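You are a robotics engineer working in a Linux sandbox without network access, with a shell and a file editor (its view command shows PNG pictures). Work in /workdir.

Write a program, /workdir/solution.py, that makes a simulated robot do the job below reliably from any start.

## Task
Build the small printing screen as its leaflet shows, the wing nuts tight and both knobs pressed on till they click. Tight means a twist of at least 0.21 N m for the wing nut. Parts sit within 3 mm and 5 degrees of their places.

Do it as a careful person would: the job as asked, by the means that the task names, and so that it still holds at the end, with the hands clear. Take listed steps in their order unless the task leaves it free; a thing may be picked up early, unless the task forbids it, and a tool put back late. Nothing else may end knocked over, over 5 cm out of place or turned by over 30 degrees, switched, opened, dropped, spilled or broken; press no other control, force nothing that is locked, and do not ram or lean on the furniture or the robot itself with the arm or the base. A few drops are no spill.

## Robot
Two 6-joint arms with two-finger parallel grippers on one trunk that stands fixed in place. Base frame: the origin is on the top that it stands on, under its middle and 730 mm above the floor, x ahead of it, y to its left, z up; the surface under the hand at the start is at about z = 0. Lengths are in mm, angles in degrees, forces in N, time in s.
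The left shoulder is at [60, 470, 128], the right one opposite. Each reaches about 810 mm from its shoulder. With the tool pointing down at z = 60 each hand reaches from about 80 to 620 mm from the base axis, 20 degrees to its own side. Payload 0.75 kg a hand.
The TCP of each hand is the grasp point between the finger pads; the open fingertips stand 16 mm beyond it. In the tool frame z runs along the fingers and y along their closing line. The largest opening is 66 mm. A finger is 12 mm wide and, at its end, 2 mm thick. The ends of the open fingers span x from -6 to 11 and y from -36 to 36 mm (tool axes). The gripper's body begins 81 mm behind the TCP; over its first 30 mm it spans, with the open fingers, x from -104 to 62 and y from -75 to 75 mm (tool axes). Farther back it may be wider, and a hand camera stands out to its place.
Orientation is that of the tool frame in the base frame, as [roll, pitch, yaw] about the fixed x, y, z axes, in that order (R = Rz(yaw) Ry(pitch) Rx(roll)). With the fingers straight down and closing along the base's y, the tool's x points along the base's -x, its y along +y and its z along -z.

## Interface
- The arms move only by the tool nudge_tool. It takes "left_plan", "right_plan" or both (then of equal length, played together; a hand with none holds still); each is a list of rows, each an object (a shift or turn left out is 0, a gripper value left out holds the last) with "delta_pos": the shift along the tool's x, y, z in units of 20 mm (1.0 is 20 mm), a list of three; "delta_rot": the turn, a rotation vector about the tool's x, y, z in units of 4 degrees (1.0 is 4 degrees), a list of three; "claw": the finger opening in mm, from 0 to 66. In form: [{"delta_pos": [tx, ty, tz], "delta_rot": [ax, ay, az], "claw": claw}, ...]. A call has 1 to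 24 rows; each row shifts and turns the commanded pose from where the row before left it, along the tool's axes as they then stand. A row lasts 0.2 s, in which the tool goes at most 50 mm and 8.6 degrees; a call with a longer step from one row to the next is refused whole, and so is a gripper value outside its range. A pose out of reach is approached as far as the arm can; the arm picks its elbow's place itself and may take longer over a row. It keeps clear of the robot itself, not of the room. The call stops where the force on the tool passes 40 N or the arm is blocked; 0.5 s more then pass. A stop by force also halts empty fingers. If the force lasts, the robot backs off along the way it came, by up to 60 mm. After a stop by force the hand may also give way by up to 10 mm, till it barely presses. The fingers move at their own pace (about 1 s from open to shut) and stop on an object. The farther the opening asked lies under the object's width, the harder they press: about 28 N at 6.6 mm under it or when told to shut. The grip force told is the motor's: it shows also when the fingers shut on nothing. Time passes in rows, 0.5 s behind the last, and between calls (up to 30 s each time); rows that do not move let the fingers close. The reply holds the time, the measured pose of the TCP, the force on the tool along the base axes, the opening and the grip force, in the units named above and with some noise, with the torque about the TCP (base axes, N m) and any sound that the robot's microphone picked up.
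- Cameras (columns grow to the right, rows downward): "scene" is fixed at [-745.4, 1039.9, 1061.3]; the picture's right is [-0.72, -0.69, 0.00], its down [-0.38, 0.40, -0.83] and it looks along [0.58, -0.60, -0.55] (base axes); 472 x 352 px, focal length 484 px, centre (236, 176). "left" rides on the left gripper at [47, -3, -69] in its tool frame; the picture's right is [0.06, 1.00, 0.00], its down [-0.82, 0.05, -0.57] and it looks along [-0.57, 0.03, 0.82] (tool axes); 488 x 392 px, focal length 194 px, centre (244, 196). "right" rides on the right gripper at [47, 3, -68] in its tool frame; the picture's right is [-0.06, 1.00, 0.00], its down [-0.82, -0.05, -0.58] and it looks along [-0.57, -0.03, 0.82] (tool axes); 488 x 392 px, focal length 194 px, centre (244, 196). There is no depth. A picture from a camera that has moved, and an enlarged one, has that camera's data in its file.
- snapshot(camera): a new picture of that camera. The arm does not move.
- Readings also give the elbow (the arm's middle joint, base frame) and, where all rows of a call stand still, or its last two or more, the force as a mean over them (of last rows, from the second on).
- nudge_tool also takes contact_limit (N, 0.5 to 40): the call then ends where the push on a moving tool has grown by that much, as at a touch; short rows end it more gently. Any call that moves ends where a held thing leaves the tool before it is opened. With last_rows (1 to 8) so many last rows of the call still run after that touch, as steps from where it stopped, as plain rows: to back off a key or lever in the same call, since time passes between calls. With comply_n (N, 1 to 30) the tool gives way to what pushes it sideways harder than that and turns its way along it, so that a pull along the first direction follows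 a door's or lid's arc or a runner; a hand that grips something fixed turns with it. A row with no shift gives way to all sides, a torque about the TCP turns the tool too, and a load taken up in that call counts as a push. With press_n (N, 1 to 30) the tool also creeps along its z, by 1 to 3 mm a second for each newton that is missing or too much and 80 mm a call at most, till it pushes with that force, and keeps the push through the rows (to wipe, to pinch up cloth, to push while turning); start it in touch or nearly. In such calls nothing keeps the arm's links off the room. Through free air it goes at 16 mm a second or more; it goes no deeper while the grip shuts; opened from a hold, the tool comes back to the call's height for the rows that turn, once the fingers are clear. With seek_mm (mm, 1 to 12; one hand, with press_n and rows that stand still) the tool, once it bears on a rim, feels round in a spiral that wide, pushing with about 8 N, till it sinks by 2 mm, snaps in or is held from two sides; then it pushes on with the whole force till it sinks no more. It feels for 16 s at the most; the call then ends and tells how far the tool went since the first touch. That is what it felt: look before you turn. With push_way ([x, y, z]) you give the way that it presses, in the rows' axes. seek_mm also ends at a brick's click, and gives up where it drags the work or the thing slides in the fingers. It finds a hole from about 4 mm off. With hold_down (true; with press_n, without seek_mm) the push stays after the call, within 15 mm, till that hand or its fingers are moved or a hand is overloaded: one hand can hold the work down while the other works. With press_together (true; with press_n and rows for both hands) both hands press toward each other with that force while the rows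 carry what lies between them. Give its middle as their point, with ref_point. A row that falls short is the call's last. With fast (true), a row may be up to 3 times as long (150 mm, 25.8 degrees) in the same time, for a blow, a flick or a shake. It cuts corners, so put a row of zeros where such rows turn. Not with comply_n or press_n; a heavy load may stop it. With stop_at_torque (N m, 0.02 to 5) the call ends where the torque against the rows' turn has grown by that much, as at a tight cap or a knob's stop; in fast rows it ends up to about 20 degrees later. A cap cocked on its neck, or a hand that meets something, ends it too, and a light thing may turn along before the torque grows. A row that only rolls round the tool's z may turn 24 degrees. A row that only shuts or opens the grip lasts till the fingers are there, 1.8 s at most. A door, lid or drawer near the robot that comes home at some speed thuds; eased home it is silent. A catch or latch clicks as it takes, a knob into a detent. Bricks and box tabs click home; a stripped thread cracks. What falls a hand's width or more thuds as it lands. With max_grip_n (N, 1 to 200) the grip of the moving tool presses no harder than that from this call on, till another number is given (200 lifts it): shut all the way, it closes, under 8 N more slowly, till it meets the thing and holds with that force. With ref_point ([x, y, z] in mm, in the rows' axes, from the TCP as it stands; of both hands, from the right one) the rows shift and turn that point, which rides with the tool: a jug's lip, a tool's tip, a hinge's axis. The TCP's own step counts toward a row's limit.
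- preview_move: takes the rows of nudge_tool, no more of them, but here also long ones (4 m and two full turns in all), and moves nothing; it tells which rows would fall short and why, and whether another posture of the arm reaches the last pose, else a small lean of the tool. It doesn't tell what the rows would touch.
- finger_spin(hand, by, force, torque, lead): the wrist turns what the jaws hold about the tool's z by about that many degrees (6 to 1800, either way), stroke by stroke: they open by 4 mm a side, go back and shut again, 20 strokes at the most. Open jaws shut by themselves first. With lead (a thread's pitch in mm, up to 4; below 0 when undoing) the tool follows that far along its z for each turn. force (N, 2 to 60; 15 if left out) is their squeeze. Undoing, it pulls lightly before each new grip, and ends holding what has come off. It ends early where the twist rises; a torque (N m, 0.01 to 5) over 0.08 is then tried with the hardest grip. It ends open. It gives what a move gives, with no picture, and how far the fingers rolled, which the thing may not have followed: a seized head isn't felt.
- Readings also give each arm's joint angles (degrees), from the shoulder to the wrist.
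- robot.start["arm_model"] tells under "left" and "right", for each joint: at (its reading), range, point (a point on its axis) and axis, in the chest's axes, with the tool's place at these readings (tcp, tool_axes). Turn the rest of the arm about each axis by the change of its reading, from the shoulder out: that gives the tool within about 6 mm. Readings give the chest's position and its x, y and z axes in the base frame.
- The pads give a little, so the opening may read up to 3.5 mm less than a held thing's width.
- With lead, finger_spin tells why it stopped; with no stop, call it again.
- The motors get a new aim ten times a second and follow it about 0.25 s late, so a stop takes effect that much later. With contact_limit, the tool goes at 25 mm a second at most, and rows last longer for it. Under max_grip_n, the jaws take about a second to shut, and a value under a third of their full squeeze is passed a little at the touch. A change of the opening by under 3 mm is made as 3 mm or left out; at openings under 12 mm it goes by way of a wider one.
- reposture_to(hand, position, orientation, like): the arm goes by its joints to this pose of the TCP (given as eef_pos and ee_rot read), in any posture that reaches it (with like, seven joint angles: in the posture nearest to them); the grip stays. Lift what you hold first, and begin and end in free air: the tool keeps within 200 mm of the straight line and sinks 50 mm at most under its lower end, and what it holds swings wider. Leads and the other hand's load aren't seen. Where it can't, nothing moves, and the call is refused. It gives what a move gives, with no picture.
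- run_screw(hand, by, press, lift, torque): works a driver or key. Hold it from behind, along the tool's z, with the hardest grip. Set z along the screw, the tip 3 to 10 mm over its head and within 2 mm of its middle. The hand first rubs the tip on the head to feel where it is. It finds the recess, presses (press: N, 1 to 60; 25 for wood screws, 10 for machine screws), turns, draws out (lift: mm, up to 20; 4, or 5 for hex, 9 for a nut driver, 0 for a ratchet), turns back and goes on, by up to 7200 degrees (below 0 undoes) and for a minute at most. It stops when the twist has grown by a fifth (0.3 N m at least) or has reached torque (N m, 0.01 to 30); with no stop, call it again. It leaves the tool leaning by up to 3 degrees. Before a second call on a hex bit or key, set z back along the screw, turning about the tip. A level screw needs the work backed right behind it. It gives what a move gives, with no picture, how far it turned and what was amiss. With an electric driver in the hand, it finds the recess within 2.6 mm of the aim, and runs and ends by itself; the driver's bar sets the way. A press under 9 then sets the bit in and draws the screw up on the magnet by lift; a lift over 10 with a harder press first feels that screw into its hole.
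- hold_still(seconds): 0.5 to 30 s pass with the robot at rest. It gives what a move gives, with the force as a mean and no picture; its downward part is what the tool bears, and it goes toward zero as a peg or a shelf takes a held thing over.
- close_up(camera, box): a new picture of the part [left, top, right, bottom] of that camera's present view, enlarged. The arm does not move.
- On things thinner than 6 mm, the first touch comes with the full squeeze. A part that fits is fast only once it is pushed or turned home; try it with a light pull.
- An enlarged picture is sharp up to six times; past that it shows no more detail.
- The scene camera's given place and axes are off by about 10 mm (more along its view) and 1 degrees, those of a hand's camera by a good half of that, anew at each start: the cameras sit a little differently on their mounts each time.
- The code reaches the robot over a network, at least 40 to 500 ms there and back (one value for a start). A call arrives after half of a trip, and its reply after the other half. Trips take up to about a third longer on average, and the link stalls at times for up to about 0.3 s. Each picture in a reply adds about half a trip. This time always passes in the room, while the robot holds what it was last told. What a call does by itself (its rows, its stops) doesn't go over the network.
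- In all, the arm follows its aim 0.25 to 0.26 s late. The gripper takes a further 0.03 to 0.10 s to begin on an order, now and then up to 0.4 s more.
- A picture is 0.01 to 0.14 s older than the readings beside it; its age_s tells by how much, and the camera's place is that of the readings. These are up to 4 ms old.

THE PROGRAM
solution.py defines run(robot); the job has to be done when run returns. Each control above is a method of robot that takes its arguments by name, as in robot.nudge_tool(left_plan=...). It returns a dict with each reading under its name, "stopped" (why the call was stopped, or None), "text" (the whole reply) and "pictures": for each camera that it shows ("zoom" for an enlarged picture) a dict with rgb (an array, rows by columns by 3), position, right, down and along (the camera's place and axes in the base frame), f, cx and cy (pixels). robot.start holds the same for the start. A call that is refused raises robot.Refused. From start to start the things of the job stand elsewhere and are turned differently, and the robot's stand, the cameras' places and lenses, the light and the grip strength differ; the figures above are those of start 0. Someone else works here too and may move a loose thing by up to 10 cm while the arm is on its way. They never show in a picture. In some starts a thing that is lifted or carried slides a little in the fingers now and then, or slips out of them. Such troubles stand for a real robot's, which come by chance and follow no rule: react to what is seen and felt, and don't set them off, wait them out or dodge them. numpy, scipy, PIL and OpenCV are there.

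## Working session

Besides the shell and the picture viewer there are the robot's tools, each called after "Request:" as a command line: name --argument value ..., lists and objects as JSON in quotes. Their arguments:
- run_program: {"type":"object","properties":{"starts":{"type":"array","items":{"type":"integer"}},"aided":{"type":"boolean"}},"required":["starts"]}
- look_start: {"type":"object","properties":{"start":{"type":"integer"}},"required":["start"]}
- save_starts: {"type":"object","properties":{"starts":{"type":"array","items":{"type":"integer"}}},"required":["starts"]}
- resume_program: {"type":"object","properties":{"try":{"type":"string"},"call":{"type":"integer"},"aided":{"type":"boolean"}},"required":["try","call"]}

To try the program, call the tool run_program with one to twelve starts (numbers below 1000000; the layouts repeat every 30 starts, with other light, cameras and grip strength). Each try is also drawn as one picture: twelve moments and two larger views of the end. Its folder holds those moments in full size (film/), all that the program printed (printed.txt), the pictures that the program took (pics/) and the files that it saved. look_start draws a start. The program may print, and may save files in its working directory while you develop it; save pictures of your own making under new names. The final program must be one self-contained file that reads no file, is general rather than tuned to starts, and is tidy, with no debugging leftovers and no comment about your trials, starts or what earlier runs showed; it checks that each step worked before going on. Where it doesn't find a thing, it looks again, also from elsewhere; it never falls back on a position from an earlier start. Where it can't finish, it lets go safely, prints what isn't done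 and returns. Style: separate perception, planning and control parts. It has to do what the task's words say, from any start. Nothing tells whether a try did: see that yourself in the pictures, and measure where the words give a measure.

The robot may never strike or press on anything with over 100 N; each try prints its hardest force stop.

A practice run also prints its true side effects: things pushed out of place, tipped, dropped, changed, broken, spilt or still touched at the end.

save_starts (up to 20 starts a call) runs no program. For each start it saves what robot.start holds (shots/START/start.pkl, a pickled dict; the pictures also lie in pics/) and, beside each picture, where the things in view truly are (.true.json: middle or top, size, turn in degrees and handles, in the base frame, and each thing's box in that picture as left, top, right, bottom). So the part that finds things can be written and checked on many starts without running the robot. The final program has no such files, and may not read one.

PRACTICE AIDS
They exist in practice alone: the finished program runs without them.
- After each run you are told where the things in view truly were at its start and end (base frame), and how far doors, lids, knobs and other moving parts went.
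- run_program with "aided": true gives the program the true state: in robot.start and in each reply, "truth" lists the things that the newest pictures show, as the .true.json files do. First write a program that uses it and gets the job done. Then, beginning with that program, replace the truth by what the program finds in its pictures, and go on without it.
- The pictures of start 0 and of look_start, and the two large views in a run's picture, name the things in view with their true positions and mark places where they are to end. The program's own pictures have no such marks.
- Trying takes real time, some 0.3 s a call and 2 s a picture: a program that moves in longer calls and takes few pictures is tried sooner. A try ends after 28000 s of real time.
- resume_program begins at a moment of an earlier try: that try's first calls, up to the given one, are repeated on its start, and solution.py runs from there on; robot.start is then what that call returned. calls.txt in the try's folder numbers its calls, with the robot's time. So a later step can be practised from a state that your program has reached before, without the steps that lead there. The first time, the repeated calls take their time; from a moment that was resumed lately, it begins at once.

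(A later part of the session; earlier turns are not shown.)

```bash
cd /workdir && cat > /tmp/e4.py <<'E'
import sys; sys.path.insert(0,'/workdir/dev')
from ed import *
sub('j_job.py','''        except Turned:
            return
''','')
sub('j_job.py','setbacks, upset = setbacks + 1, True','setbacks, upset = setbacks + 1, not isinstance(trouble, Turned)')
sub('i_skills.py','''        if not self.check_pose(part):
            part.seen_closely''','''        if not self.check_pose(part, 0.68 if kind in BARS else 0.5):
            part.seen_closely''')
sub('i_skills.py','def check_pose(self, part, least=0.5):','def check_pose(self, part, least):')
E
python3 /tmp/e4.py; ls runs/054_start9/*.bin; cat > dev/t_bars.py <<'E'
def run(robot):
    job=restored(); job.come_free(); job.survey(); job.do_stage(SHORT_BAR); job.finish()
E
python3 dev/build.py runs/054_start9/ck_1074*.bin dev/t_bars.py dev/few.py dev/wrap.py
```

```text
runs/054_start9/ck_0613_shortbar.bin
runs/054_start9/ck_0682_shortbar.bin
runs/054_start9/ck_0772_shortbar.bin
runs/054_start9/ck_0860_shortbar.bin
runs/054_start9/ck_0980_shortbar.bin
runs/054_start9/ck_1074_shortbar.bin
runs/054_start9/ck_1103_shortbar.bin
runs/054_start9/ck_1178_shortbar.bin
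resume 054_start9 call 1074
```

Request:
resume_program --try "054_start9" --call 1074

```text
start 9: the program ran to its end; ended at 1596 s after 268 calls; force stops 0; side effects: none; picture: runs/055_start9/film.png
truly, at the start (base frame, mm): stencil panel middle [362.0, -45.0, 15.0], turned -79.0 degrees; long frame bar middle [340.0, 152.0, 10.0], turned 6.0 degrees; short frame bar middle [431.0, -241.0, 16.0], turned 2.0 degrees; long frame bar middle [368.0, 231.0, 10.0], turned -176.0 degrees; short frame bar middle [361.0, -385.0, 16.0], turned -39.0 degrees; washer middle [280.0, 377.0, 18.0], turned -77.0 degrees; washer middle [293.0, 318.0, 18.0], turned -77.0 degrees; washer middle [348.0, 393.0, 18.0], turned -77.0 degrees; washer middle [362.0, 334.0, 18.0], turned -77.0 degrees; lifting knob middle [266.0, -522.0, 15.0], turned -128.0 degrees; lifting knob middle [624.0, -437.0, 15.0], turned -138.0 degrees; wing nut middle [172.0, -363.0, 7.0], turned 146.0 degrees; wing nut middle [155.0, -310.0, 7.0], turned -114.0 degrees; wing nut middle [541.0, -307.0, 7.0], turned 65.0 degrees; screen leaflet middle [664.0, -22.0, 133.0], turned -91.0 degrees; washer rest middle [321.0, 355.0, 9.0], turned -77.0 degrees
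truly, at the end (base frame, mm): stencil panel middle [369.0, -59.0, 15.0], turned -78.0 degrees; long frame bar middle [284.0, -77.0, 12.0], turned -78.0 degrees; short frame bar middle [392.0, -172.0, 18.0], turned 12.0 degrees; long frame bar middle [453.0, -41.0, 12.0], turned -78.0 degrees; short frame bar middle [346.0, 56.0, 18.0], turned -168.0 degrees; washer middle [280.0, 377.0, 18.0], turned -77.0 degrees; washer middle [293.0, 318.0, 18.0], turned -77.0 degrees; washer middle [348.0, 393.0, 18.0], turned -77.0 degrees; washer middle [362.0, 334.0, 18.0], turned -77.0 degrees; lifting knob middle [266.0, -522.0, 15.0], turned -128.0 degrees; lifting knob middle [624.0, -437.0, 15.0], turned -138.0 degrees; wing nut middle [496.0, -532.0, 7.0], turned 74.0 degrees; wing nut middle [172.0, -363.0, 7.0], turned 146.0 degrees; wing nut middle [155.0, -310.0, 7.0], turned -114.0 degrees; wing nut middle [541.0, -307.0, 7.0], turned 65.0 degrees; glue can nozzle middle [450.0, 518.0, 147.0], slid to -0.0 (shut 0.0, open 3.0)
truly, parts that move: glue can nozzle slides from 0 (shut) to 3 (open) mm: -0 at the start, -0 to -0 on the way, -0 at the end
Trying again: stopped in row 3 (left hand): the held thing left the tool; the commanded pose is now the measured one.
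Not done: 4 of the washers.
Not done: 4 of the wing nuts.
Not done: 2 of the knobs.
```

```bash
cd /workdir && dev/n.sh 055_start9 0 99999 150 | grep -vE "spots|panel again|settled|survey|view bl" | head -70
```

```text
1148 strip 208.0 [0.67] 0.67 short bar [336.2 70.4 32] 179.46
1151 transfer left short bar [336.2 70.2 16] tilt 179.46 -> None [393.4 257.3 22.8] 125.0 cost 30.49 leans 180.0 125.53
1155 check short bar 0.95 266 [-0.8 -0 -0.8 -0 -0 -0]
1159 at grip [0.6 -0.2 1 -0.4 -0.2 0]
1160 gripped 27.2 25.0 [1.1 -0.6 1.6 -0.6 -0.3 0]
1162 hold 0.91 414 [0.8 -0.2 -0.8 -1.2 0.4 -0.2]
1171 hold 0.91 397 [-2.6 -0 0.6 -0.2 0.5 0.1]
1175 put 1 [0.3 -0.4 -0.2 0 -0.2 0] tilt 125.0
1181 transfer left short bar [389.4 270.6 14] tilt 90.0 -> None [390 238.7 9.7] 45.0 cost 39.63 leans 180.0 135.0
1185 check short bar 0.93 292 [0.1 -9 -0.3 -0.2 -0.3 -0.1]
1189 at grip [0.1 0.1 -0.9 0.1 0.2 -0.3]
1190 gripped 19.0 25.1 [0.6 0.4 -0.3 0.2 -0 -0.3]
1192 hold 0.16 465 [0.2 -0.3 -1 0.2 0.7 -0.1]
1199 hold 0.12 481 [14.4 -0.7 1.5 -0.1 -11.9 -0.7]
1203 put 1 [0.6 -0.5 2 0 -0.4 0.1] tilt 45.0
1209 transfer left short bar [389.2 250.7 16] tilt 0.0 -> 1 [343.9 47.2 2] 0.0 cost 15.04 leans 180.0 180.0
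1213 check short bar 0.9 308 [0.3 -6.5 -0.6 0.5 0.1 0.6]
1217 at grip [0 0.2 -0.9 -0 0.1 -0.1]
1218 gripped 27.0 25.3 [0.3 0.1 0 0.1 -0.1 -0]
1220 hold 0.89 552 [-0.5 0.4 0.4 -0.2 -0.2 0]
1226 panel 0.84 83 [-0.1 -0.7 -0.1 0 -0.2 0]
1226 hold 0.9 557 [-0.1 -0.1 0.1 -0 -0.1 -0.1]
1226 pins 2 0.89 282 [-0.3 -0 0.2 -0 0 0.1]
1235 offset [0 0 0] landed [-0.6 -0.6 0.1]
1235 hold 0.91 563 [0.4 -0 -0.4 0 -0 0]
1235 on pins [-3.2 -3.7] 0.27
1238 hold 0.92 565 [0.1 -0 -0.1 -0 0.1 -0]
1238 pressed on [-8.6 -10.2] 1.9
1241 slid [-0.7 -1.1 -0 0.1 0.2 0.2]
1242 ends 0.95 [10.1 7.6] [-1.7 3.4]
1244 slid [-0.1 -0.4 1.7 -0 -0.2 -0.2]
1246 slid [-0.7 -0.3 -0.4 0.2 -0 -0]
1247 slid [0.9 -1.2 -0.2 -0.1 -0.2 0.4]
1248 ends 0.36 [24.1 28] [-0 2.4]
1250 slid [-0.8 -0.4 0.5 0 0.2 0.1]
1252 slid [-0.3 0.2 -1.8 0.3 0.2 0.1]
1253 slid [-2.9 -2.7 -0.5 -0.1 0.1 -0.1]
1254 ends 0.91 [10.6 0.1] [-4.6 4.1]
1256 slid [0.3 -1.7 1.6 -0.4 -0.3 -0.1]
1258 slid [-0.7 -0.6 -1.4 0.1 0.2 -0.1]
1259 slid [-2.3 -3.4 -0.5 -0.2 -0 -0.5]
1260 ends 0.34 [22.2 26.2] [-5 2.2]
1262 slid [-0.7 -0.6 -0.5 0.1 -0 -0.1]
1264 SETBACK stopped in row 3 (left hand): the held thing left the tool; the commanded pose is now the measured one
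1336 strip 124.0 [0.51, 0.27, 0.24, 0.15] 0.51 short bar [346.6 52.5 2.4] 0.66
```

```bash
cd /workdir && python3 dev/ks.py 055_start9 1240 1270 'ends'; grep -E "^12(3[5-9]|[4-6][0-9]) " runs/055_start9/replies.txt | cut -c1-130
```

```text
4
1235 nudge l t=1462.8 n=2  p=[347.4, 51.2, 36.5] F=[0.6, 1.1, 2.2] M=[0.1, 0.05, 0.02] gap=27.0 25.5 
1238 nudge l t=1465.1 n=2  p=[346.3, 52.5, 30.4] F=[-4.6, 6.5, 1.9] M=[-0.18, 0.0, -0.02] gap=27.0 24.9 
1241 nudge l t=1467.5 n=3  p=[345.5, 54.1, 30.4] F=[7.0, -9.3, -1.6] M=[0.05, 0.14, 0.02] gap=27.0 24.6 
1242 nudge l t=1469.0 n=2  p=[346.1, 55.5, 30.1] F=[1.8, -3.8, -2.1] M=[-0.1, -0.11, -0.01] gap=43.0 0.0 
1244 nudge l t=1470.9 n=3  p=[345.6, 53.6, 31.2] F=[-4.2, 6.4, 0.1] M=[-0.07, -0.13, -0.03] gap=43.0 0.0 
1245 nudge l t=1472.2 n=2  p=[345.4, 53.3, 31.2] F=[-3.5, 5.4, 0.6] M=[-0.05, -0.16, -0.01] gap=27.0 24.8 
1246 nudge l t=1473.5 n=3  p=[344.6, 53.8, 34.3] F=[0.8, -0.9, -4.4] M=[-0.18, 0.0, -0.01] gap=27.0 24.9 
1247 nudge l t=1475.0 n=4  p=[340.7, 56.4, 34.5] F=[7.4, -8.9, -1.9] M=[0.17, 0.04, 0.01] gap=27.0 24.9 
1248 nudge l t=1476.2 n=2  p=[339.2, 55.9, 34.6] F=[4.4, -6.2, -2.1] M=[-0.02, -0.13, 0.01] gap=43.0 0.0 
1250 nudge l t=1478.5 n=5  p=[345.5, 52.7, 48.2] F=[0.7, -0.8, -4.2] M=[-0.16, -0.04, 0.01] gap=43.0 0.0 
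1251 nudge l t=1480.2 n=2  p=[346.1, 52.3, 49.0] F=[0.6, 0.0, -0.8] M=[-0.07, 0.05, -0.01] gap=6.7 25.4 
1252 nudge l t=1481.5 n=3  p=[345.7, 53.0, 50.7] F=[0.5, -1.4, -1.2] M=[-0.15, -0.04, -0.01] gap=6.7 24.6 
1253 nudge l t=1483.0 n=4  p=[346.5, 55.6, 52.0] F=[4.8, -9.6, -2.1] M=[0.15, 0.03, 0.03] gap=6.7 25.3 
1254 nudge l t=1484.5 n=2  p=[349.2, 57.7, 52.3] F=[4.6, -7.0, -2.1] M=[-0.08, -0.06, 0.0] gap=42.7 0.0 
1256 nudge l t=1487.1 n=7  p=[343.1, 53.6, 28.3] F=[-2.5, 3.3, 1.6] M=[0.08, -0.04, -0.06] gap=42.7 0.1 
1257 nudge l t=1488.4 n=2  p=[343.0, 53.5, 28.1] F=[-4.9, 6.1, 0.8] M=[-0.04, -0.2, -0.01] gap=27.0 25.3 
1258 nudge l t=1489.7 n=3  p=[342.0, 54.5, 30.2] F=[1.8, -2.2, -3.7] M=[-0.06, 0.04, -0.03] gap=27.0 24.7 
1259 nudge l t=1491.2 n=4  p=[343.7, 57.2, 31.1] F=[6.1, -9.3, -3.3] M=[-0.06, -0.14, -0.08] gap=27.0 25.1 
1260 nudge l t=1492.5 n=2  p=[347.5, 60.1, 31.4] F=[5.3, -8.2, -2.3] M=[-0.05, -0.11, 0.0] gap=43.0 0.1 
1262 nudge l t=1494.7 n=5  p=[340.0, 52.1, 46.0] F=[5.6, -9.0, -1.3] M=[0.07, 0.15, 0.05] gap=43.0 0.1 
1263 nudge l t=1496.4 n=2  p=[338.7, 52.4, 46.5] F=[1.8, -3.1, -0.1] M=[-0.07, -0.07, -0.03] gap=6.2 25.0 
1264 nudge l t=1498.4 n=3  p=[338.1, 52.0, 48.9] F=[2.7, -4.7, 0.5] M=[0.12, 0.13, -0.03] gap=0.0 12.8 ['stopped in row 3 (left ha
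1265 nudge l t=1499.7 n=2  p=[338.5, 52.5, 49.0] F=[-0.5, 2.2, -1.2] M=[-0.19, -0.01, -0.01] gap=20.0 0.0 
1266 repos l t=1500.6 n=0 {'position': [338.5, 52.5, 64.0], 'orientation': [178.99999999999997, 3.4999999999999987, -170.3]} p=[33
1268 nudge l t=1503.7 n=11  p=[335.8, 57.0, 130.3] F=[1.0, -1.0, -4.2] M=[-0.13, -0.1, -0.01] gap=20.0 0.1 
```

View /workdir/pics/m.png

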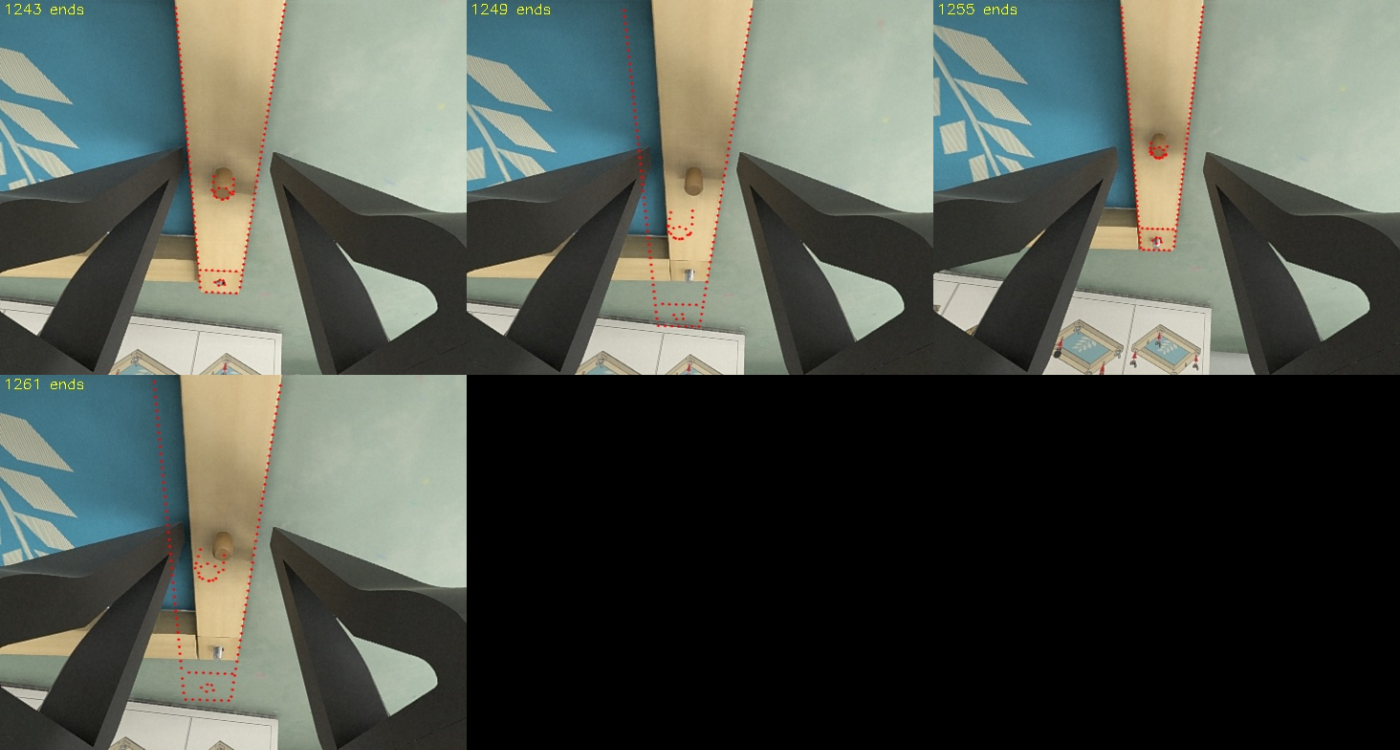

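```bash
cd /workdir && cat > /tmp/e5.py <<'E'
import sys; sys.path.insert(0,'/workdir/dev')
from ed import *
method('i_skills.py','hanging_bar','''
    def hanging_bar(self, goal):
        """The fit of a bar that has been let go on its studs, where the push may have taken the panel along."""
        kind, ends = self.part.kind, pin_places(self.part.kind)
        pushed = (self.arm.tool @ self.held - goal)[:2, 3]
        heights = [(0, 0), (9, 9), (9, 0), (0, 9), (18, 18), (18, 0), (0, 18)]
        starts = [shift(*share * pushed) @ goal @ pose(rot_y(np.degrees(b - a) / (2 * ends[0, 0])), (0, 0, (a + b) / 2))
                  for a, b in heights for share in (0, 0.5, 1)]
        picture = self.arm.look()
        fit = best_fit([picture], kind.model, starts, (1.5, 1.5, 2, 3, 3, 3), (5, 3, 2, 1.2, 0.7, 0.4))
        keep('ends', picture, (kind.model, fit.pose))
        note('ends', fit.quality, (apply(fit.pose, ends) - apply(goal, ends))[:, 2], pose_error(fit.pose, goal)[:2])
        return fit
''')
method('i_skills.py','seat_bar','''
    def seat_bar(self, goal):
        """Lets a bar slide down its studs, pushed outward so that the laps' shoulders clear each other.

        Where an end catches, the bar is lifted a little and pushed away from that end as well.
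        """
        arm, kind, scene = self.arm, self.part.kind, self.scene
        push = outward = unit((goal - scene.panel)[:3, 3] * (1, 1, 0))
        if kind is LONG_BAR:
            self.slide_to(shift(z=14) @ goal)
        height = self.heights_over(goal).mean()
        lifted = shift(z=4 if kind is LONG_BAR and height < 16.5 else max(height, 11.5)) @ goal
        for attempt in range(4):
            self.slide_to(shift(*4.5 * push) @ lifted)
            arm.set_grip(self.width + 16)
            caught = self.hanging_bar(goal)
            if caught.quality < 0.6:
                raise Missed(f"a {kind.name} can't be made out on its studs")
            dragged = shift(*(caught.pose - goal)[:2, 3])
            scene.move_panel(dragged @ scene.panel)
            goal = dragged @ goal
            ends = (apply(caught.pose, pin_places(kind)) - apply(goal, pin_places(kind)))[:, 2]
            if ends.max() < 3.5:
                return True
            way = np.sign(ends[1] - ends[0]) if abs(ends[1] - ends[0]) > 4 else (-1) ** attempt
            push, lifted = outward + way * goal[:3, 0], shift(z=3.5) @ caught.pose
            self.slide_to(shift(z=-1) @ caught.pose)
            arm.set_grip(0)
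            self.held = squared(kind, inverse(arm.tool) @ caught.pose)
            self.slide_to(lifted)
        return False
''')
sub('g_grips.py','''    middle = apply(held, kind.middle)
    if kind in BARS:
''','''    middle = apply(held, BAR_MIDDLE if kind in BARS else kind.middle)
    if kind in BARS:
''')
sub('g_grips.py','point = apply(T, (offset, 0, 10))','point = apply(T, BAR_MIDDLE + (offset, 0, 0))')
sub('e_stock.py','apply(T, (0, 0, 10))[:2]','apply(T, BAR_MIDDLE)[:2]')
sub('b_parts.py','BOARD_TOP, RAIL_TOP = 7.0, 17.0','BAR_MIDDLE = BAR_HEIGHT / 2 * UP\nBOARD_TOP, RAIL_TOP = 7.0, 17.0')
E
python3 /tmp/e5.py && python3 dev/build.py lib && cd dev && cat > t24.py <<'E'
from rp import *
S=sol
import sys
for run in sys.argv[1:]:
  for n in kept_list(run,'ends'):
    d=kept(run,n,'ends'); 
    if run==sys.argv[1] and n==kept_list(run,'ends')[0]: print(type(d), [type(x) for x in d] if not isinstance(d,dict) else d.keys())
    break
E
python3 t24.py 055_start9; grep -n "def keep" -A16 wrap.py; grep -hE "^# ends 0\.[0-6]" ../runs/0{47,51,52,53}*/replies.txt -c | tr '\n' ' '
```

```text
<class 'tuple'> [<class 'numpy.ndarray'>, <class 'numpy.ndarray'>, <class 'list'>]
59:def keep(name,picture,*items):
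60-    img=(255*(picture.rgb[...,::-1]/255.)**.8).astype(np.uint8)
61-    for j,(m,T) in enumerate(items):
62-        X,al,w=edge_samples(picture,m,T,(),150)
63-        for p in picture.project(apply(T,X)): cv2.circle(img,tuple(int(round((v-.5)*16)) for v in p),12,[(0,0,255),(255,0,255),(0,255,255),(255,80,0)][j%4],-1,cv2.LINE_AA,4)
64-    cv2.putText(img,f'{PROXY.n} {name}',(3,14),0,.5,(0,255,255)); cv2.imwrite(f'k_{PROXY.n:04d}_{name}.jpg',img)
65-    _pk.dump((picture.camera,picture.tool if hasattr(picture,'tool') else None,[T for m,T in items]),open(f'k_{PROXY.n:04d}_{name}.pkl','wb'))
66-_run=globals().get('run')
67-def run(robot):
68-    P=_Proxy(robot); globals()['PROXY']=P
69-    try: _run(P)
70-    except Exception: print(_tb.format_exc()[-700:]); P.f.write(_tb.format_exc())
71-    finally: _pk.dump(P.log,open('calls.pkl','wb'))
0 1 0 4 0 0 0 0 0 0 0 0 0 0 0 0 1 0 0 0 0 1 1 1 0 0 0 3 
```

```bash
cd /workdir/dev && cat > t24.py <<'E'
from rp import *
S=sol
import sys,re
out=[]
S.note=lambda *a:out.append(a); S.keep=lambda *a:None
for f in sorted(sum((glob.glob(f'/workdir/runs/{p}*') for p in sys.argv[1:]),[])):
  run=f.split('/')[-1]; ns=kept_list(run+'/'*0,'ends') if False else sorted(int(x.split('/k_')[1][:4]) for x in glob.glob(f+'/k_*_ends.pkl'))
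  old=[l.strip()[7:] for l in open(f+'/replies.txt') if l.startswith('# ends')]
  kinds=[]; 
  for l in open(f+'/replies.txt'):
      if l.startswith('# transfer'): k=l.split()[3]
      if l.startswith('# ends'): kinds.append(k)
  for n,o,k in zip(ns,old,kinds):
    if float(o.split()[0])>0.75: continue
    try:
        job=job_at(run,n); P=pic(run,n,job)
    except Exception as e: print(run,n,'x',repr(e)[:40]); continue
    hand=job.hands[P.side]; last=lambda name: kept(run,max(m for m in kept_list(run,name) if m<n),name)
    hand.part=S.Part(S.LONG_BAR if k=='long' else S.SHORT_BAR,np.eye(4)); hand.held=last('hold')[2][0]; goal=last('pins')[2][0]
    hand.arm.look=lambda:P
    hand.hanging_bar(goal); print(run,n,k,re.sub(' +',' ',o),'->',round(out[-1][1],2),out[-1][2].round(1),out[-1][3].round(1))
E
python3 t24.py 047 051 052 053 055
```

```text
047_start1 493 short 0.43 [ 2.3 -2.5] [ 3.6 -2.3] -> 0.92 [ 0.9 16.7] [8.  2.4]
047_start17 185 long 0.66 [-0.9 7.6] [-0.5 3.7] -> 0.94 [-0.3 -1. ] [-3.   3.6]
047_start17 191 long 0.18 [ 8.2 -0.9] [-1.4 1.3] -> 0.91 [-0.3 -0.4] [0.5 8.4]
047_start17 197 long 0.48 [21.7 25.3] [-1.1 4.4] -> 0.96 [ 0.3 -1. ] [-5.4  6.2]
047_start17 203 long 0.25 [-2. -0.1] [-0.2 1.2] -> 0.94 [-0.7 -0.3] [-3.4  6.9]
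052_start4 345 short 0.41 [ 3.4 26. ] [-0.3 3.9] -> 0.89 [10.3 -0.1] [-5.2  7.6]
052_start4 352 short 0.73 [-1. -0.5] [1.4 3.7] -> 0.73 [-1.  -0.5] [1.4 3.7]
053_start12 329 short 0.74 [ 8.5 15.7] [2.9 0.4] -> 0.74 [ 8.5 15.7] [2.9 0.4]
053_start12 348 short 0.68 [ 1.4 18.1] [2.6 0.9] -> 0.9 [ 1.3 17.1] [ 1.1 -4.6]
053_start13 664 short 0.13 [-1.1 1.5] [ 1. -0.1] -> 0.9 [-0.2  1.2] [ 5.6 -0.5]
053_start14 364 short 0.2 [3.8 7.1] [ 1.5 -1.9] -> 0.8 [13.8  6. ] [3.8 4.6]
053_start9 273 short 0.5 [ 3.7 18.8] [ 0.6 -3.9] -> 0.9 [0.8 2.1] [ 5.3 -5.2]
053_start9 279 short 0.68 [ 5.5 11.6] [ 0.9 -3.5] -> 0.89 [1.1 2.4] [ 8.1 -3.6]
053_start9 531 short 0.64 [-6.2 -3.5] [-5.5 -0.3] -> 0.64 [-6.2 -3.6] [-5.7  0.1]
055_start9 1249 short 0.36 [24.1 28. ] [-0. 2.4] -> 0.9 [10.5  0.1] [-6.1  5.5]
055_start9 1261 short 0.34 [22.2 26.2] [-5. 2.2] -> 0.9 [10.6  0.1] [-3.6  6.2]
```

```bash
cd /workdir && python3 dev/build.py dev/few.py dev/wrap.py
```

```text
(no output)
```

Request:
run_program --starts '[15,16,18,19,20,21,22,23]'

```text
start 15: the program ran to its end; ended at 2607 s after 1974 calls; force stops 0; side effects: none; picture: runs/056_start15/film.png
truly, at the start (base frame, mm): stencil panel middle [291.0, 9.0, 15.0], turned 64.0 degrees; long frame bar middle [414.0, 212.0, 10.0], turned 2.0 degrees; short frame bar middle [636.0, -236.0, 16.0], turned 93.0 degrees; long frame bar middle [350.0, 294.0, 10.0], turned -12.0 degrees; short frame bar middle [491.0, -242.0, 16.0], turned -5.0 degrees; washer middle [300.0, 488.0, 18.0], turned -108.0 degrees; washer middle [281.0, 431.0, 18.0], turned -108.0 degrees; washer middle [367.0, 466.0, 18.0], turned -108.0 degrees; washer middle [348.0, 409.0, 18.0], turned -108.0 degrees; lifting knob middle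 [463.0, -406.0, 15.0], turned 11.0 degrees; lifting knob middle [237.0, -333.0, 15.0], turned -46.0 degrees; wing nut middle [324.0, -187.0, 7.0], turned 12.0 degrees; wing nut middle [399.0, -405.0, 7.0], turned 99.0 degrees; wing nut middle [171.0, -268.0, 7.0], turned 30.0 degrees; wing nut middle [264.0, -225.0, 7.0], turned 115.0 degrees; screen leaflet middle [668.0, 119.0, 133.0], turned -88.0 degrees
truly, at the end (base frame, mm): stencil panel middle [295.0, 4.0, 15.0], turned 64.0 degrees; long frame bar middle [372.0, -34.0, 12.0], turned -117.0 degrees; short frame bar middle [347.0, 108.0, 18.0], turned 154.0 degrees; long frame bar middle [218.0, 43.0, 12.0], turned -117.0 degrees; short frame bar middle [243.0, -99.0, 18.0], turned 154.0 degrees; washer middle [320.0, -138.0, 23.0], turned 161.0 degrees; washer middle [424.0, 69.0, 23.0], turned -137.0 degrees; lifting knob middle [243.0, -99.0, 37.0], turned 81.0 degrees; lifting knob middle [347.0, 108.0, 37.0], turned -110.0 degrees; wing nut middle [166.0, -62.0, 33.0], turned -9.0 degrees; wing nut middle [423.0, 70.0, 33.0], turned 55.0 degrees; wing nut middle [320.0, -138.0, 33.0], turned -8.0 degrees; glue can nozzle middle [450.0, 568.0, 147.0], slid to -0.0 (shut 0.0, open 3.0); washer rest middle [324.0, 448.0, 9.0], turned -108.0 degrees; can middle [450.0, 568.0, 68.0], turned -90.0 degrees; calico middle [298.0, 623.0, 1.0], its own corners [[215.0, 711.0, 1.0], [210.0, 544.0, 1.0], [376.0, 537.0, 1.0], [382.0, 704.0, 1.0]], 100% lying open
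truly, parts that move: glue can nozzle slides from 0 (shut) to 3 (open) mm: -0 at the start, -0 to -0 on the way, -0 at the end
Trying again: a short bar has been turned.
Trying again: a washer did not go on.

start 16: the program ran to its end; ended at 2409 s after 1823 calls; force stops 0; side effects: none; picture: runs/056_start16/film.png
truly, at the start (base frame, mm): stencil panel middle [271.0, -14.0, 15.0], turned -161.0 degrees; long frame bar middle [416.0, 172.0, 10.0], turned 0.0 degrees; short frame bar middle [405.0, -196.0, 16.0], turned 179.0 degrees; long frame bar middle [321.0, 252.0, 10.0], turned 2.0 degrees; short frame bar middle [152.0, -243.0, 16.0], turned 172.0 degrees; washer middle [343.0, 419.0, 18.0], turned -118.0 degrees; washer middle [315.0, 366.0, 18.0], turned -118.0 degrees; washer middle [405.0, 386.0, 18.0], turned -118.0 degrees; washer middle [376.0, 333.0, 18.0], turned -118.0 degrees; lifting knob middle [440.0, -432.0, 15.0], turned 175.0 degrees; lifting knob middle [437.0, -354.0, 15.0], turned 85.0 degrees; wing nut middle [382.0, -440.0, 7.0], turned 141.0 degrees; wing nut middle [286.0, -332.0, 7.0], turned -111.0 degrees; wing nut middle [383.0, -332.0, 7.0], turned -174.0 degrees; washer rest middle [360.0, 376.0, 9.0], turned -118.0 degrees; screen leaflet middle [674.0, -25.0, 133.0], turned -90.0 degrees
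truly, at the end (base frame, mm): stencil panel middle [293.0, -1.0, 15.0], turned 177.0 degrees; long frame bar middle [297.0, 86.0, 12.0], turned -3.0 degrees; short frame bar middle [177.0, 5.0, 18.0], turned -93.0 degrees; long frame bar middle [288.0, -87.0, 12.0], turned 177.0 degrees; short frame bar middle [408.0, -6.0, 18.0], turned -93.0 degrees; washer middle [404.0, -93.0, 23.0], turned -2.0 degrees; washer middle [173.0, -81.0, 23.0], turned -32.0 degrees; washer middle [413.0, 79.0, 23.0], turned -155.0 degrees; lifting knob middle [177.0, 5.0, 37.0], turned -127.0 degrees; lifting knob middle [408.0, -6.0, 37.0], turned 111.0 degrees; wing nut middle [172.0, -80.0, 33.0], turned -16.0 degrees; wing nut middle [404.0, -93.0, 33.0], turned -20.0 degrees; wing nut middle [181.0, 91.0, 33.0], turned -132.0 degrees; wing nut middle [413.0, 79.0, 33.0], turned 77.0 degrees; glue can nozzle middle [450.0, 518.0, 147.0], slid to -0.0 (shut 0.0, open 3.0); can middle [450.0, 518.0, 68.0], turned -90.0 degrees
truly, parts that move: glue can nozzle slides from 0 (shut) to 3 (open) mm: -0 at the start, -0 to -0 on the way, -0 at the end
Trying again: a short bar does not sit right.
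Trying again: the hand rests on something.
Trying again: the fingers did not close on a wing nut.

start 18: the program ran to its end; ended at 2404 s after 1794 calls; force stops 0; side effects: none; picture: runs/056_start18/film.png
truly, at the start (base frame, mm): stencil panel middle [276.0, -34.0, 15.0], turned -86.0 degrees; long frame bar middle [261.0, 157.0, 10.0], turned 179.0 degrees; short frame bar middle [473.0, -84.0, 16.0], turned 63.0 degrees; long frame bar middle [228.0, 242.0, 10.0], turned -177.0 degrees; short frame bar middle [376.0, -268.0, 16.0], turned -172.0 degrees; washer middle [272.0, 420.0, 18.0], turned -57.0 degrees; washer middle [305.0, 370.0, 18.0], turned -57.0 degrees; washer middle [331.0, 458.0, 18.0], turned -57.0 degrees; washer middle [364.0, 408.0, 18.0], turned -57.0 degrees; lifting knob middle [199.0, -227.0, 15.0], turned -179.0 degrees; lifting knob middle [151.0, -341.0, 15.0], turned 11.0 degrees; wing nut middle [441.0, -392.0, 7.0], turned -97.0 degrees; wing nut middle [566.0, -229.0, 7.0], turned 132.0 degrees; wing nut middle [324.0, -341.0, 7.0], turned -149.0 degrees; washer rest middle [318.0, 414.0, 9.0], turned -57.0 degrees; screen leaflet middle [665.0, 30.0, 133.0], turned -88.0 degrees
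truly, at the end (base frame, mm): stencil panel middle [278.0, -40.0, 15.0], turned -87.0 degrees; long frame bar middle [193.0, -45.0, 12.0], turned -87.0 degrees; short frame bar middle [273.0, 76.0, 18.0], turned 3.0 degrees; long frame bar middle [365.0, -36.0, 12.0], turned 93.0 degrees; short frame bar middle [284.0, -157.0, 18.0], turned -177.0 degrees; washer middle [360.0, 80.0, 23.0], turned -145.0 degrees; washer middle [369.0, -152.0, 23.0], turned -168.0 degrees; washer middle [188.0, 72.0, 23.0], turned 149.0 degrees; lifting knob middle [284.0, -157.0, 37.0], turned -179.0 degrees; lifting knob middle [273.0, 76.0, 37.0], turned -106.0 degrees; wing nut middle [198.0, -160.0, 33.0], turned -10.0 degrees; wing nut middle [359.0, 79.0, 33.0], turned 149.0 degrees; wing nut middle [187.0, 72.0, 33.0], turned 21.0 degrees; wing nut middle [370.0, -152.0, 33.0], turned -44.0 degrees; glue can nozzle middle [450.0, 568.0, 147.0], slid to -0.0 (shut 0.0, open 3.0); washer rest middle [318.0, 414.0, 9.0], turned -57.0 degrees
truly, parts that move: glue can nozzle slides from 0 (shut) to 3 (open) mm: -0 at the start, -0 to -0 on the way, -0 at the end
Trying again: the fingers did not close on a washer.
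Trying again: the fingers did not close on a wing nut.

start 19: the program ran to its end; ended at 2886 s after 2125 calls; force stops 0; side effects: none; picture: runs/056_start19/film.png
truly, at the start (base frame, mm): stencil panel middle [271.0, 13.0, 15.0], turned 4.0 degrees; long frame bar middle [386.0, 179.0, 10.0], turned 10.0 degrees; short frame bar middle [449.0, -139.0, 16.0], turned 0.0 degrees; long frame bar middle [366.0, 282.0, 10.0], turned 9.0 degrees; short frame bar middle [459.0, -221.0, 16.0], turned 11.0 degrees; washer middle [275.0, 456.0, 18.0], turned -94.0 degrees; washer middle [270.0, 396.0, 18.0], turned -94.0 degrees; washer middle [345.0, 450.0, 18.0], turned -94.0 degrees; washer middle [340.0, 391.0, 18.0], turned -94.0 degrees; lifting knob middle [510.0, -54.0, 15.0], turned 27.0 degrees; lifting knob middle [371.0, -356.0, 15.0], turned 5.0 degrees; wing nut middle [430.0, -368.0, 7.0], turned -98.0 degrees; wing nut middle [448.0, -69.0, 7.0], turned -172.0 degrees; wing nut middle [172.0, -196.0, 7.0], turned -117.0 degrees; screen leaflet middle [684.0, 20.0, 133.0], turned -90.0 degrees; washer rest middle [307.0, 423.0, 9.0], turned -94.0 degrees
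truly, at the end (base frame, mm): stencil panel middle [296.0, -16.0, 15.0], turned 83.0 degrees; long frame bar middle [381.0, -27.0, 12.0], turned -97.0 degrees; short frame bar middle [281.0, -131.0, 18.0], turned -7.0 degrees; long frame bar middle [210.0, -4.0, 12.0], turned 83.0 degrees; short frame bar middle [310.0, 100.0, 18.0], turned 173.0 degrees; washer middle [225.0, 110.0, 23.0], turned -165.0 degrees; washer middle [366.0, -142.0, 23.0], turned -166.0 degrees; washer middle [395.0, 89.0, 23.0], turned -149.0 degrees; lifting knob middle [371.0, -356.0, 15.0], turned 5.0 degrees; wing nut middle [196.0, -120.0, 33.0], turned 11.0 degrees; wing nut middle [471.0, -248.0, 9.0], turned 178.0 degrees; wing nut middle [396.0, 89.0, 33.0], turned 71.0 degrees; wing nut middle [366.0, -142.0, 33.0], turned 157.0 degrees; glue can nozzle middle [450.0, 568.0, 147.0], slid to -0.0 (shut 0.0, open 3.0); washer rest middle [307.0, 423.0, 9.0], turned -94.0 degrees; can middle [450.0, 568.0, 68.0], turned -90.0 degrees
truly, parts that move: glue can nozzle slides from 0 (shut) to 3 (open) mm: -0 at the start, -0 to -0 on the way, -0 at the end
Trying again: stopped in row 6 (right hand): the held thing left the tool; the commanded pose is now the measured one.
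Trying again: the panel is not where it was.
Trying again: the fingers did not close on a wing nut.
Trying again: a wing nut sits askew in the fingers.
Trying again: the fingers did not close on a knob.
Trying again: the fingers did not close on a wing nut.
Trying again: stopped in row 2 (right hand): the held thing left the tool; the commanded pose is now the measured one.
Trying again: no wing nut is in sight and within reach.
Not done: 1 of the wing nuts.
Not done: 2 of the knobs.

start 20: the program ran to its end; ended at 2658 s after 1826 calls; force stops 0; side effects: none; picture: runs/056_start20/film.png
truly, at the start (base frame, mm): stencil panel middle [322.0, 25.0, 15.0], turned -90.0 degrees; long frame bar middle [315.0, 230.0, 10.0], turned -1.0 degrees; short frame bar middle [312.0, -246.0, 16.0], turned 99.0 degrees; long frame bar middle [387.0, 314.0, 10.0], turned 0.0 degrees; short frame bar middle [485.0, 73.0, 16.0], turned -71.0 degrees; washer middle [339.0, 448.0, 18.0], turned -89.0 degrees; washer middle [340.0, 388.0, 18.0], turned -89.0 degrees; washer middle [409.0, 450.0, 18.0], turned -89.0 degrees; washer middle [410.0, 390.0, 18.0], turned -89.0 degrees; lifting knob middle [472.0, -326.0, 15.0], turned -54.0 degrees; lifting knob middle [87.0, -258.0, 15.0], turned 79.0 degrees; wing nut middle [425.0, -385.0, 7.0], turned 26.0 degrees; wing nut middle [305.0, -405.0, 7.0], turned 75.0 degrees; wing nut middle [378.0, -315.0, 7.0], turned 4.0 degrees; wing nut middle [492.0, -223.0, 7.0], turned 46.0 degrees; screen leaflet middle [662.0, 23.0, 133.0], turned -91.0 degrees
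truly, at the end (base frame, mm): stencil panel middle [333.0, 40.0, 15.0], turned -88.0 degrees; long frame bar middle [419.0, 43.0, 12.0], turned -88.0 degrees; short frame bar middle [338.0, -76.0, 18.0], turned 2.0 degrees; long frame bar middle [247.0, 36.0, 12.0], turned -88.0 degrees; short frame bar middle [328.0, 156.0, 18.0], turned 2.0 degrees; washer middle [424.0, -72.0, 23.0], turned -140.0 degrees; washer middle [415.0, 159.0, 23.0], turned -119.0 degrees; washer middle [244.0, 153.0, 23.0], turned -150.0 degrees; lifting knob middle [338.0, -76.0, 37.0], turned -16.0 degrees; lifting knob middle [328.0, 156.0, 37.0], turned 21.0 degrees; wing nut middle [415.0, 159.0, 33.0], turned 83.0 degrees; wing nut middle [423.0, -73.0, 33.0], turned -7.0 degrees; wing nut middle [243.0, 153.0, 33.0], turned 45.0 degrees; glue can nozzle middle [450.0, 568.0, 147.0], slid to -0.0 (shut 0.0, open 3.0); washer rest middle [375.0, 419.0, 9.0], turned -89.0 degrees; can middle [450.0, 568.0, 68.0], turned -90.0 degrees
truly, parts that move: glue can nozzle slides from 0 (shut) to 3 (open) mm: -0 at the start, -0 to -0 on the way, -0 at the end
Trying again: the fingers did not close on a washer.
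Trying again: the panel is not where it was.

start 21: the program ran to its end; ended at 3087 s after 1934 calls; force stops 0; side effects: none; picture: runs/056_start21/film.png
truly, at the start (base frame, mm): stencil panel middle [392.0, 23.0, 15.0], turned 153.0 degrees; long frame bar middle [306.0, 497.0, 10.0], turned 178.0 degrees; short frame bar middle [363.0, -167.0, 16.0], turned 0.0 degrees; long frame bar middle [353.0, 236.0, 10.0], turned -10.0 degrees; short frame bar middle [526.0, -446.0, 16.0], turned -86.0 degrees; washer middle [346.0, 422.0, 18.0], turned -84.0 degrees; washer middle [352.0, 362.0, 18.0], turned -84.0 degrees; washer middle [416.0, 429.0, 18.0], turned -84.0 degrees; washer middle [421.0, 369.0, 18.0], turned -84.0 degrees; lifting knob middle [286.0, -346.0, 15.0], turned 127.0 degrees; lifting knob middle [217.0, -413.0, 15.0], turned 132.0 degrees; wing nut middle [177.0, -17.0, 7.0], turned 5.0 degrees; wing nut middle [337.0, -223.0, 7.0], turned 127.0 degrees; wing nut middle [253.0, -219.0, 7.0], turned 116.0 degrees; wing nut middle [521.0, -294.0, 7.0], turned 143.0 degrees; washer rest middle [384.0, 396.0, 9.0], turned -84.0 degrees
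truly, at the end (base frame, mm): stencil panel middle [334.0, -6.0, 15.0], turned 174.0 degrees; long frame bar middle [325.0, -92.0, 12.0], turned -6.0 degrees; short frame bar middle [219.0, 5.0, 18.0], turned 84.0 degrees; long frame bar middle [344.0, 80.0, 12.0], turned -6.0 degrees; short frame bar middle [450.0, -17.0, 18.0], turned 84.0 degrees; washer middle [458.0, 68.0, 23.0], turned -124.0 degrees; lifting knob middle [286.0, -346.0, 15.0], turned 127.0 degrees; lifting knob middle [217.0, -413.0, 15.0], turned 132.0 degrees; wing nut middle [379.0, 557.0, 7.0], turned -103.0 degrees; wing nut middle [228.0, 91.0, 33.0], turned 45.0 degrees; glue can nozzle middle [450.0, 568.0, 147.0], slid to -0.0 (shut 0.0, open 3.0); washer rest middle [384.0, 395.0, 9.0], turned -84.0 degrees; can middle [450.0, 568.0, 68.0], turned -90.0 degrees; calico middle [298.0, 623.0, 1.0], its own corners [[215.0, 711.0, 1.0], [210.0, 544.0, 1.0], [377.0, 537.0, 1.0], [382.0, 704.0, 1.0]], 100% lying open; tray middle [460.0, 668.0, 10.0], turned -90.0 degrees
truly, parts that move: glue can nozzle slides from 0 (shut) to 3 (open) mm: -0 at the start, -0 to -0 on the way, -0 at the end
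Trying again: a wing nut is not where it was.
Trying again: no wing nut is in sight and within reach.
Trying again: no wing nut is in sight and within reach.
Trying again: no wing nut is in sight and within reach.
Trying again: no wing nut is in sight and within reach.
Trying again: no wing nut is in sight and within reach.
Trying again: no wing nut is in sight and within reach.
Not done: 1 of the wing nuts.
Not done: 2 of the knobs.

start 22: the program ran to its end; ended at 2083 s after 1682 calls; force stops 0; side effects: none; picture: runs/056_start22/film.png
truly, at the start (base frame, mm): stencil panel middle [359.0, 50.0, 15.0], turned -178.0 degrees; long frame bar middle [317.0, 235.0, 10.0], turned 4.0 degrees; short frame bar middle [412.0, -227.0, 16.0], turned -144.0 degrees; long frame bar middle [348.0, 314.0, 10.0], turned 175.0 degrees; short frame bar middle [189.0, -218.0, 16.0], turned -120.0 degrees; washer middle [438.0, 452.0, 18.0], turned -94.0 degrees; washer middle [433.0, 392.0, 18.0], turned -94.0 degrees; washer middle [507.0, 447.0, 18.0], turned -94.0 degrees; washer middle [503.0, 387.0, 18.0], turned -94.0 degrees; lifting knob middle [516.0, -404.0, 15.0], turned 154.0 degrees; lifting knob middle [344.0, -402.0, 15.0], turned -137.0 degrees; wing nut middle [419.0, -111.0, 7.0], turned -174.0 degrees; wing nut middle [516.0, -346.0, 7.0], turned 80.0 degrees; wing nut middle [445.0, -333.0, 7.0], turned 55.0 degrees; wing nut middle [296.0, -109.0, 7.0], turned -27.0 degrees; screen leaflet middle [681.0, -86.0, 133.0], turned -90.0 degrees
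truly, at the end (base frame, mm): stencil panel middle [333.0, -5.0, 15.0], turned 177.0 degrees; long frame bar middle [330.0, -91.0, 12.0], turned 177.0 degrees; short frame bar middle [449.0, -10.0, 18.0], turned 87.0 degrees; long frame bar middle [338.0, 81.0, 12.0], turned 177.0 degrees; short frame bar middle [217.0, 0.0, 18.0], turned -93.0 degrees; washer middle [453.0, 76.0, 23.0], turned -131.0 degrees; washer middle [221.0, 86.0, 23.0], turned -179.0 degrees; washer middle [213.0, -86.0, 23.0], turned 138.0 degrees; lifting knob middle [516.0, -404.0, 15.0], turned 154.0 degrees; lifting knob middle [344.0, -402.0, 15.0], turned -137.0 degrees; wing nut middle [415.0, -120.0, 7.0], turned 176.0 degrees; wing nut middle [221.0, 86.0, 33.0], turned -135.0 degrees; wing nut middle [445.0, -96.0, 33.0], turned -64.0 degrees; wing nut middle [213.0, -85.0, 33.0], turned -15.0 degrees; washer rest middle [470.0, 419.0, 9.0], turned -94.0 degrees; can middle [450.0, 568.0, 68.0], turned -90.0 degrees
truly, parts that move: glue can nozzle slides from 0 (shut) to 3 (open) mm: -0 at the start, -0 to -0 on the way, -0 at the end
Trying again: the panel is not where it was.
Trying again: the panel is not where it was.
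Trying again: the fingers did not close on a wing nut.
Trying again: no wing nut is in sight and within reach.
Trying again: no wing nut is in sight and within reach.
Trying again: no wing nut is in sight and within reach.
Trying again: no wing nut is in sight and within reach.
Not done: 1 of the wing nuts.
Not done: 2 of the knobs.

start 23: the program ran to its end; ended at 4371 s after 2747 calls; force stops 0; side effects: none; picture: runs/056_start23/film.png
truly, at the start (base frame, mm): stencil panel middle [346.0, -21.0, 15.0], turned 163.0 degrees; long frame bar middle [369.0, 163.0, 10.0], turned 6.0 degrees; short frame bar middle [428.0, -446.0, 16.0], turned -3.0 degrees; long frame bar middle [375.0, 241.0, 10.0], turned -4.0 degrees; short frame bar middle [393.0, -322.0, 16.0], turned 2.0 degrees; washer middle [401.0, 414.0, 18.0], turned -84.0 degrees; washer middle [407.0, 354.0, 18.0], turned -84.0 degrees; washer middle [471.0, 421.0, 18.0], turned -84.0 degrees; washer middle [477.0, 361.0, 18.0], turned -84.0 degrees; lifting knob middle [607.0, -227.0, 15.0], turned -49.0 degrees; lifting knob middle [544.0, -302.0, 15.0], turned 157.0 degrees; wing nut middle [200.0, -216.0, 7.0], turned 138.0 degrees; wing nut middle [459.0, -541.0, 7.0], turned -93.0 degrees; wing nut middle [173.0, -397.0, 7.0], turned -150.0 degrees; washer rest middle [439.0, 388.0, 9.0], turned -84.0 degrees; screen leaflet middle [643.0, 53.0, 133.0], turned -89.0 degrees
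truly, at the end (base frame, mm): stencil panel middle [319.0, -9.0, 15.0], turned 165.0 degrees; long frame bar middle [297.0, -93.0, 12.0], turned 165.0 degrees; short frame bar middle [208.0, 21.0, 18.0], turned 75.0 degrees; long frame bar middle [342.0, 74.0, 12.0], turned -15.0 degrees; short frame bar middle [432.0, -39.0, 18.0], turned 75.0 degrees; washer middle [454.0, 44.0, 23.0], turned -128.0 degrees; washer middle [409.0, -122.0, 23.0], turned -128.0 degrees; washer middle [229.0, 104.0, 23.0], turned -160.0 degrees; lifting knob middle [607.0, -227.0, 15.0], turned -49.0 degrees; lifting knob middle [544.0, -302.0, 15.0], turned 157.0 degrees; wing nut middle [409.0, -122.0, 33.0], turned -28.0 degrees; wing nut middle [390.0, -291.0, 9.0], turned 31.0 degrees; wing nut middle [185.0, -62.0, 33.0], turned -119.0 degrees; wing nut middle [229.0, 104.0, 33.0], turned 33.0 degrees; glue can nozzle middle [450.0, 518.0, 147.0], slid to -0.0 (shut 0.0, open 3.0); can middle [450.0, 518.0, 68.0], turned -90.0 degrees
truly, parts that move: glue can nozzle slides from 0 (shut) to 3 (open) mm: -0 at the start, -0 to -0 on the way, -0 at the end
Trying again: a part slipped out of the fingers.
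Trying again: the fingers did not close on a knob.
Trying again: a knob is not where it was.
Trying again: the fingers did not close on a wing nut.
Not done: 1 of the wing nuts.
Not done: 2 of the knobs.
```

```bash
cd /workdir; for s in 19 21 22 23; do echo "== $s"; dev/o.sh 056_start$s | cut -c1-1900; done
```

```text
== 19
; 152 l long.; 188 l long..; 273 r short...; 361 r short; 374 !! stopped in row 6 (right hand): the held thing left th; 452 r short...; 549 shift; 588 l washer.; 616 l washer.; 651 l washer; 682 r washer.; 718 l washer; 748 r washer.; 801 r wing; 827 r wing.; 1001 !! the panel is not where it was; 1078 r wing; 1104 r wing; 1117 !! the fingers did not close on a wing nut; 1197 r wing.; 1243 !! a wing nut sits askew in the fingers; 1339 r knob; 1349 !! the fingers did not close on a knob; 1435 r wing..; 1640 r wing; 1666 r wing; 1679 !! the fingers did not close on a wing nut; 1765 r wing; 1798 l wing.; 1971 r wing; 1996 r wing; 2016 !! stopped in row 2 (right hand): the held thing left t; 2119 !! no wing nut is in sight and within reach
== 21
; 150 l long.; 187 l long.......; 371 r short.; 405 r short..; 469 shift; 507 l washer.; 532 l washer.; 566 l washer.; 601 l washer; 634 r washer.; 680 r wing; 706 r wing.; 853 r wing; 882 r wing.; 1039 r wing; 1066 r wing; 1073 !! a wing nut is not where it was; 1152 r wing; 1182 r wing; 1213 l wing.; 1358 l wing; 1417 !! no wing nut is in sight and within reach; 1525 !! no wing nut is in sight and within reach; 1632 !! no wing nut is in sight and within reach; 1725 !! no wing nut is in sight and within reach; 1821 !! no wing nut is in sight and within reach; 1928 !! no wing nut is in sight and within reach
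== 22
; 154 l long..; 211 l long...; 310 r short.; 346 r short.; 384 shift; 418 l washer.; 452 l washer.; 481 l washer.; 518 l washer; 553 r washer...; 633 r wing; 660 r wing.; 815 !! the panel is not where it was; 894 r wing; 920 r wing.; 1084 !! the panel is not where it was; 1161 r wing; 1176 !! the fingers did not close on a wing nut; 1259 r wing; 1297 l wing.; 1455 !! no wing nut is in sight and within reach; 1530 !! no wing nut is in sight and within reach; 1599 !! no wing nut is in sight and within reach; 1676 !! no wing nut is in sight and within reach
== 23
; 152 l long.; 193 l long.........; 418 r short.; 456 r short.; 498 shift; 535 l washer.; 568 l washer.; 599 l washer; 633 r washer..; 701 l washer.; 754 r wing; 783 r wing.; 957 shift; 973 r wing; 999 r wing.; 1026 !! a part slipped out of the fingers; 1104 r knob; 1116 !! the fingers did not close on a knob; 1194 l knob; 1197 !! a knob is not where it was; 1282 r wing; 1308 r wing..; 1514 r wing; 1539 r wing; 1550 !! the fingers did not close on a wing nut; 1635 r wing; 1670 l wing.; 1815 r wing; 1847 r wing; 1869 r wing; 1891 r wing; 1914 r wing; 1935 r wing; 1957 r wing; 1977 r wing; 1999 r wing; 2023 r wing; 2043 r wing; 2065 r wing; 2089 r wing; 2109 r wing; 2131 r wing; 2154 r wing; 2177 r wing; 2197 r wing; 2218 r wing; 2240 r wing; 2263 r wing; 2287 r wing; 2307 r wing; 2329 r wing; 2352 r wing; 2380 r wing; 2400 r wing; 2422 r wing; 2442 r wing; 2464 r wing; 2486 r wing; 2510 r wing; 2531 r wing; 2551 r wing; 2571 r wing; 2593 r wing; 2614 r wing; 2637 r wing; 2657 r wing; 2677 r wing; 2699 r wing; 2722 r wing
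```

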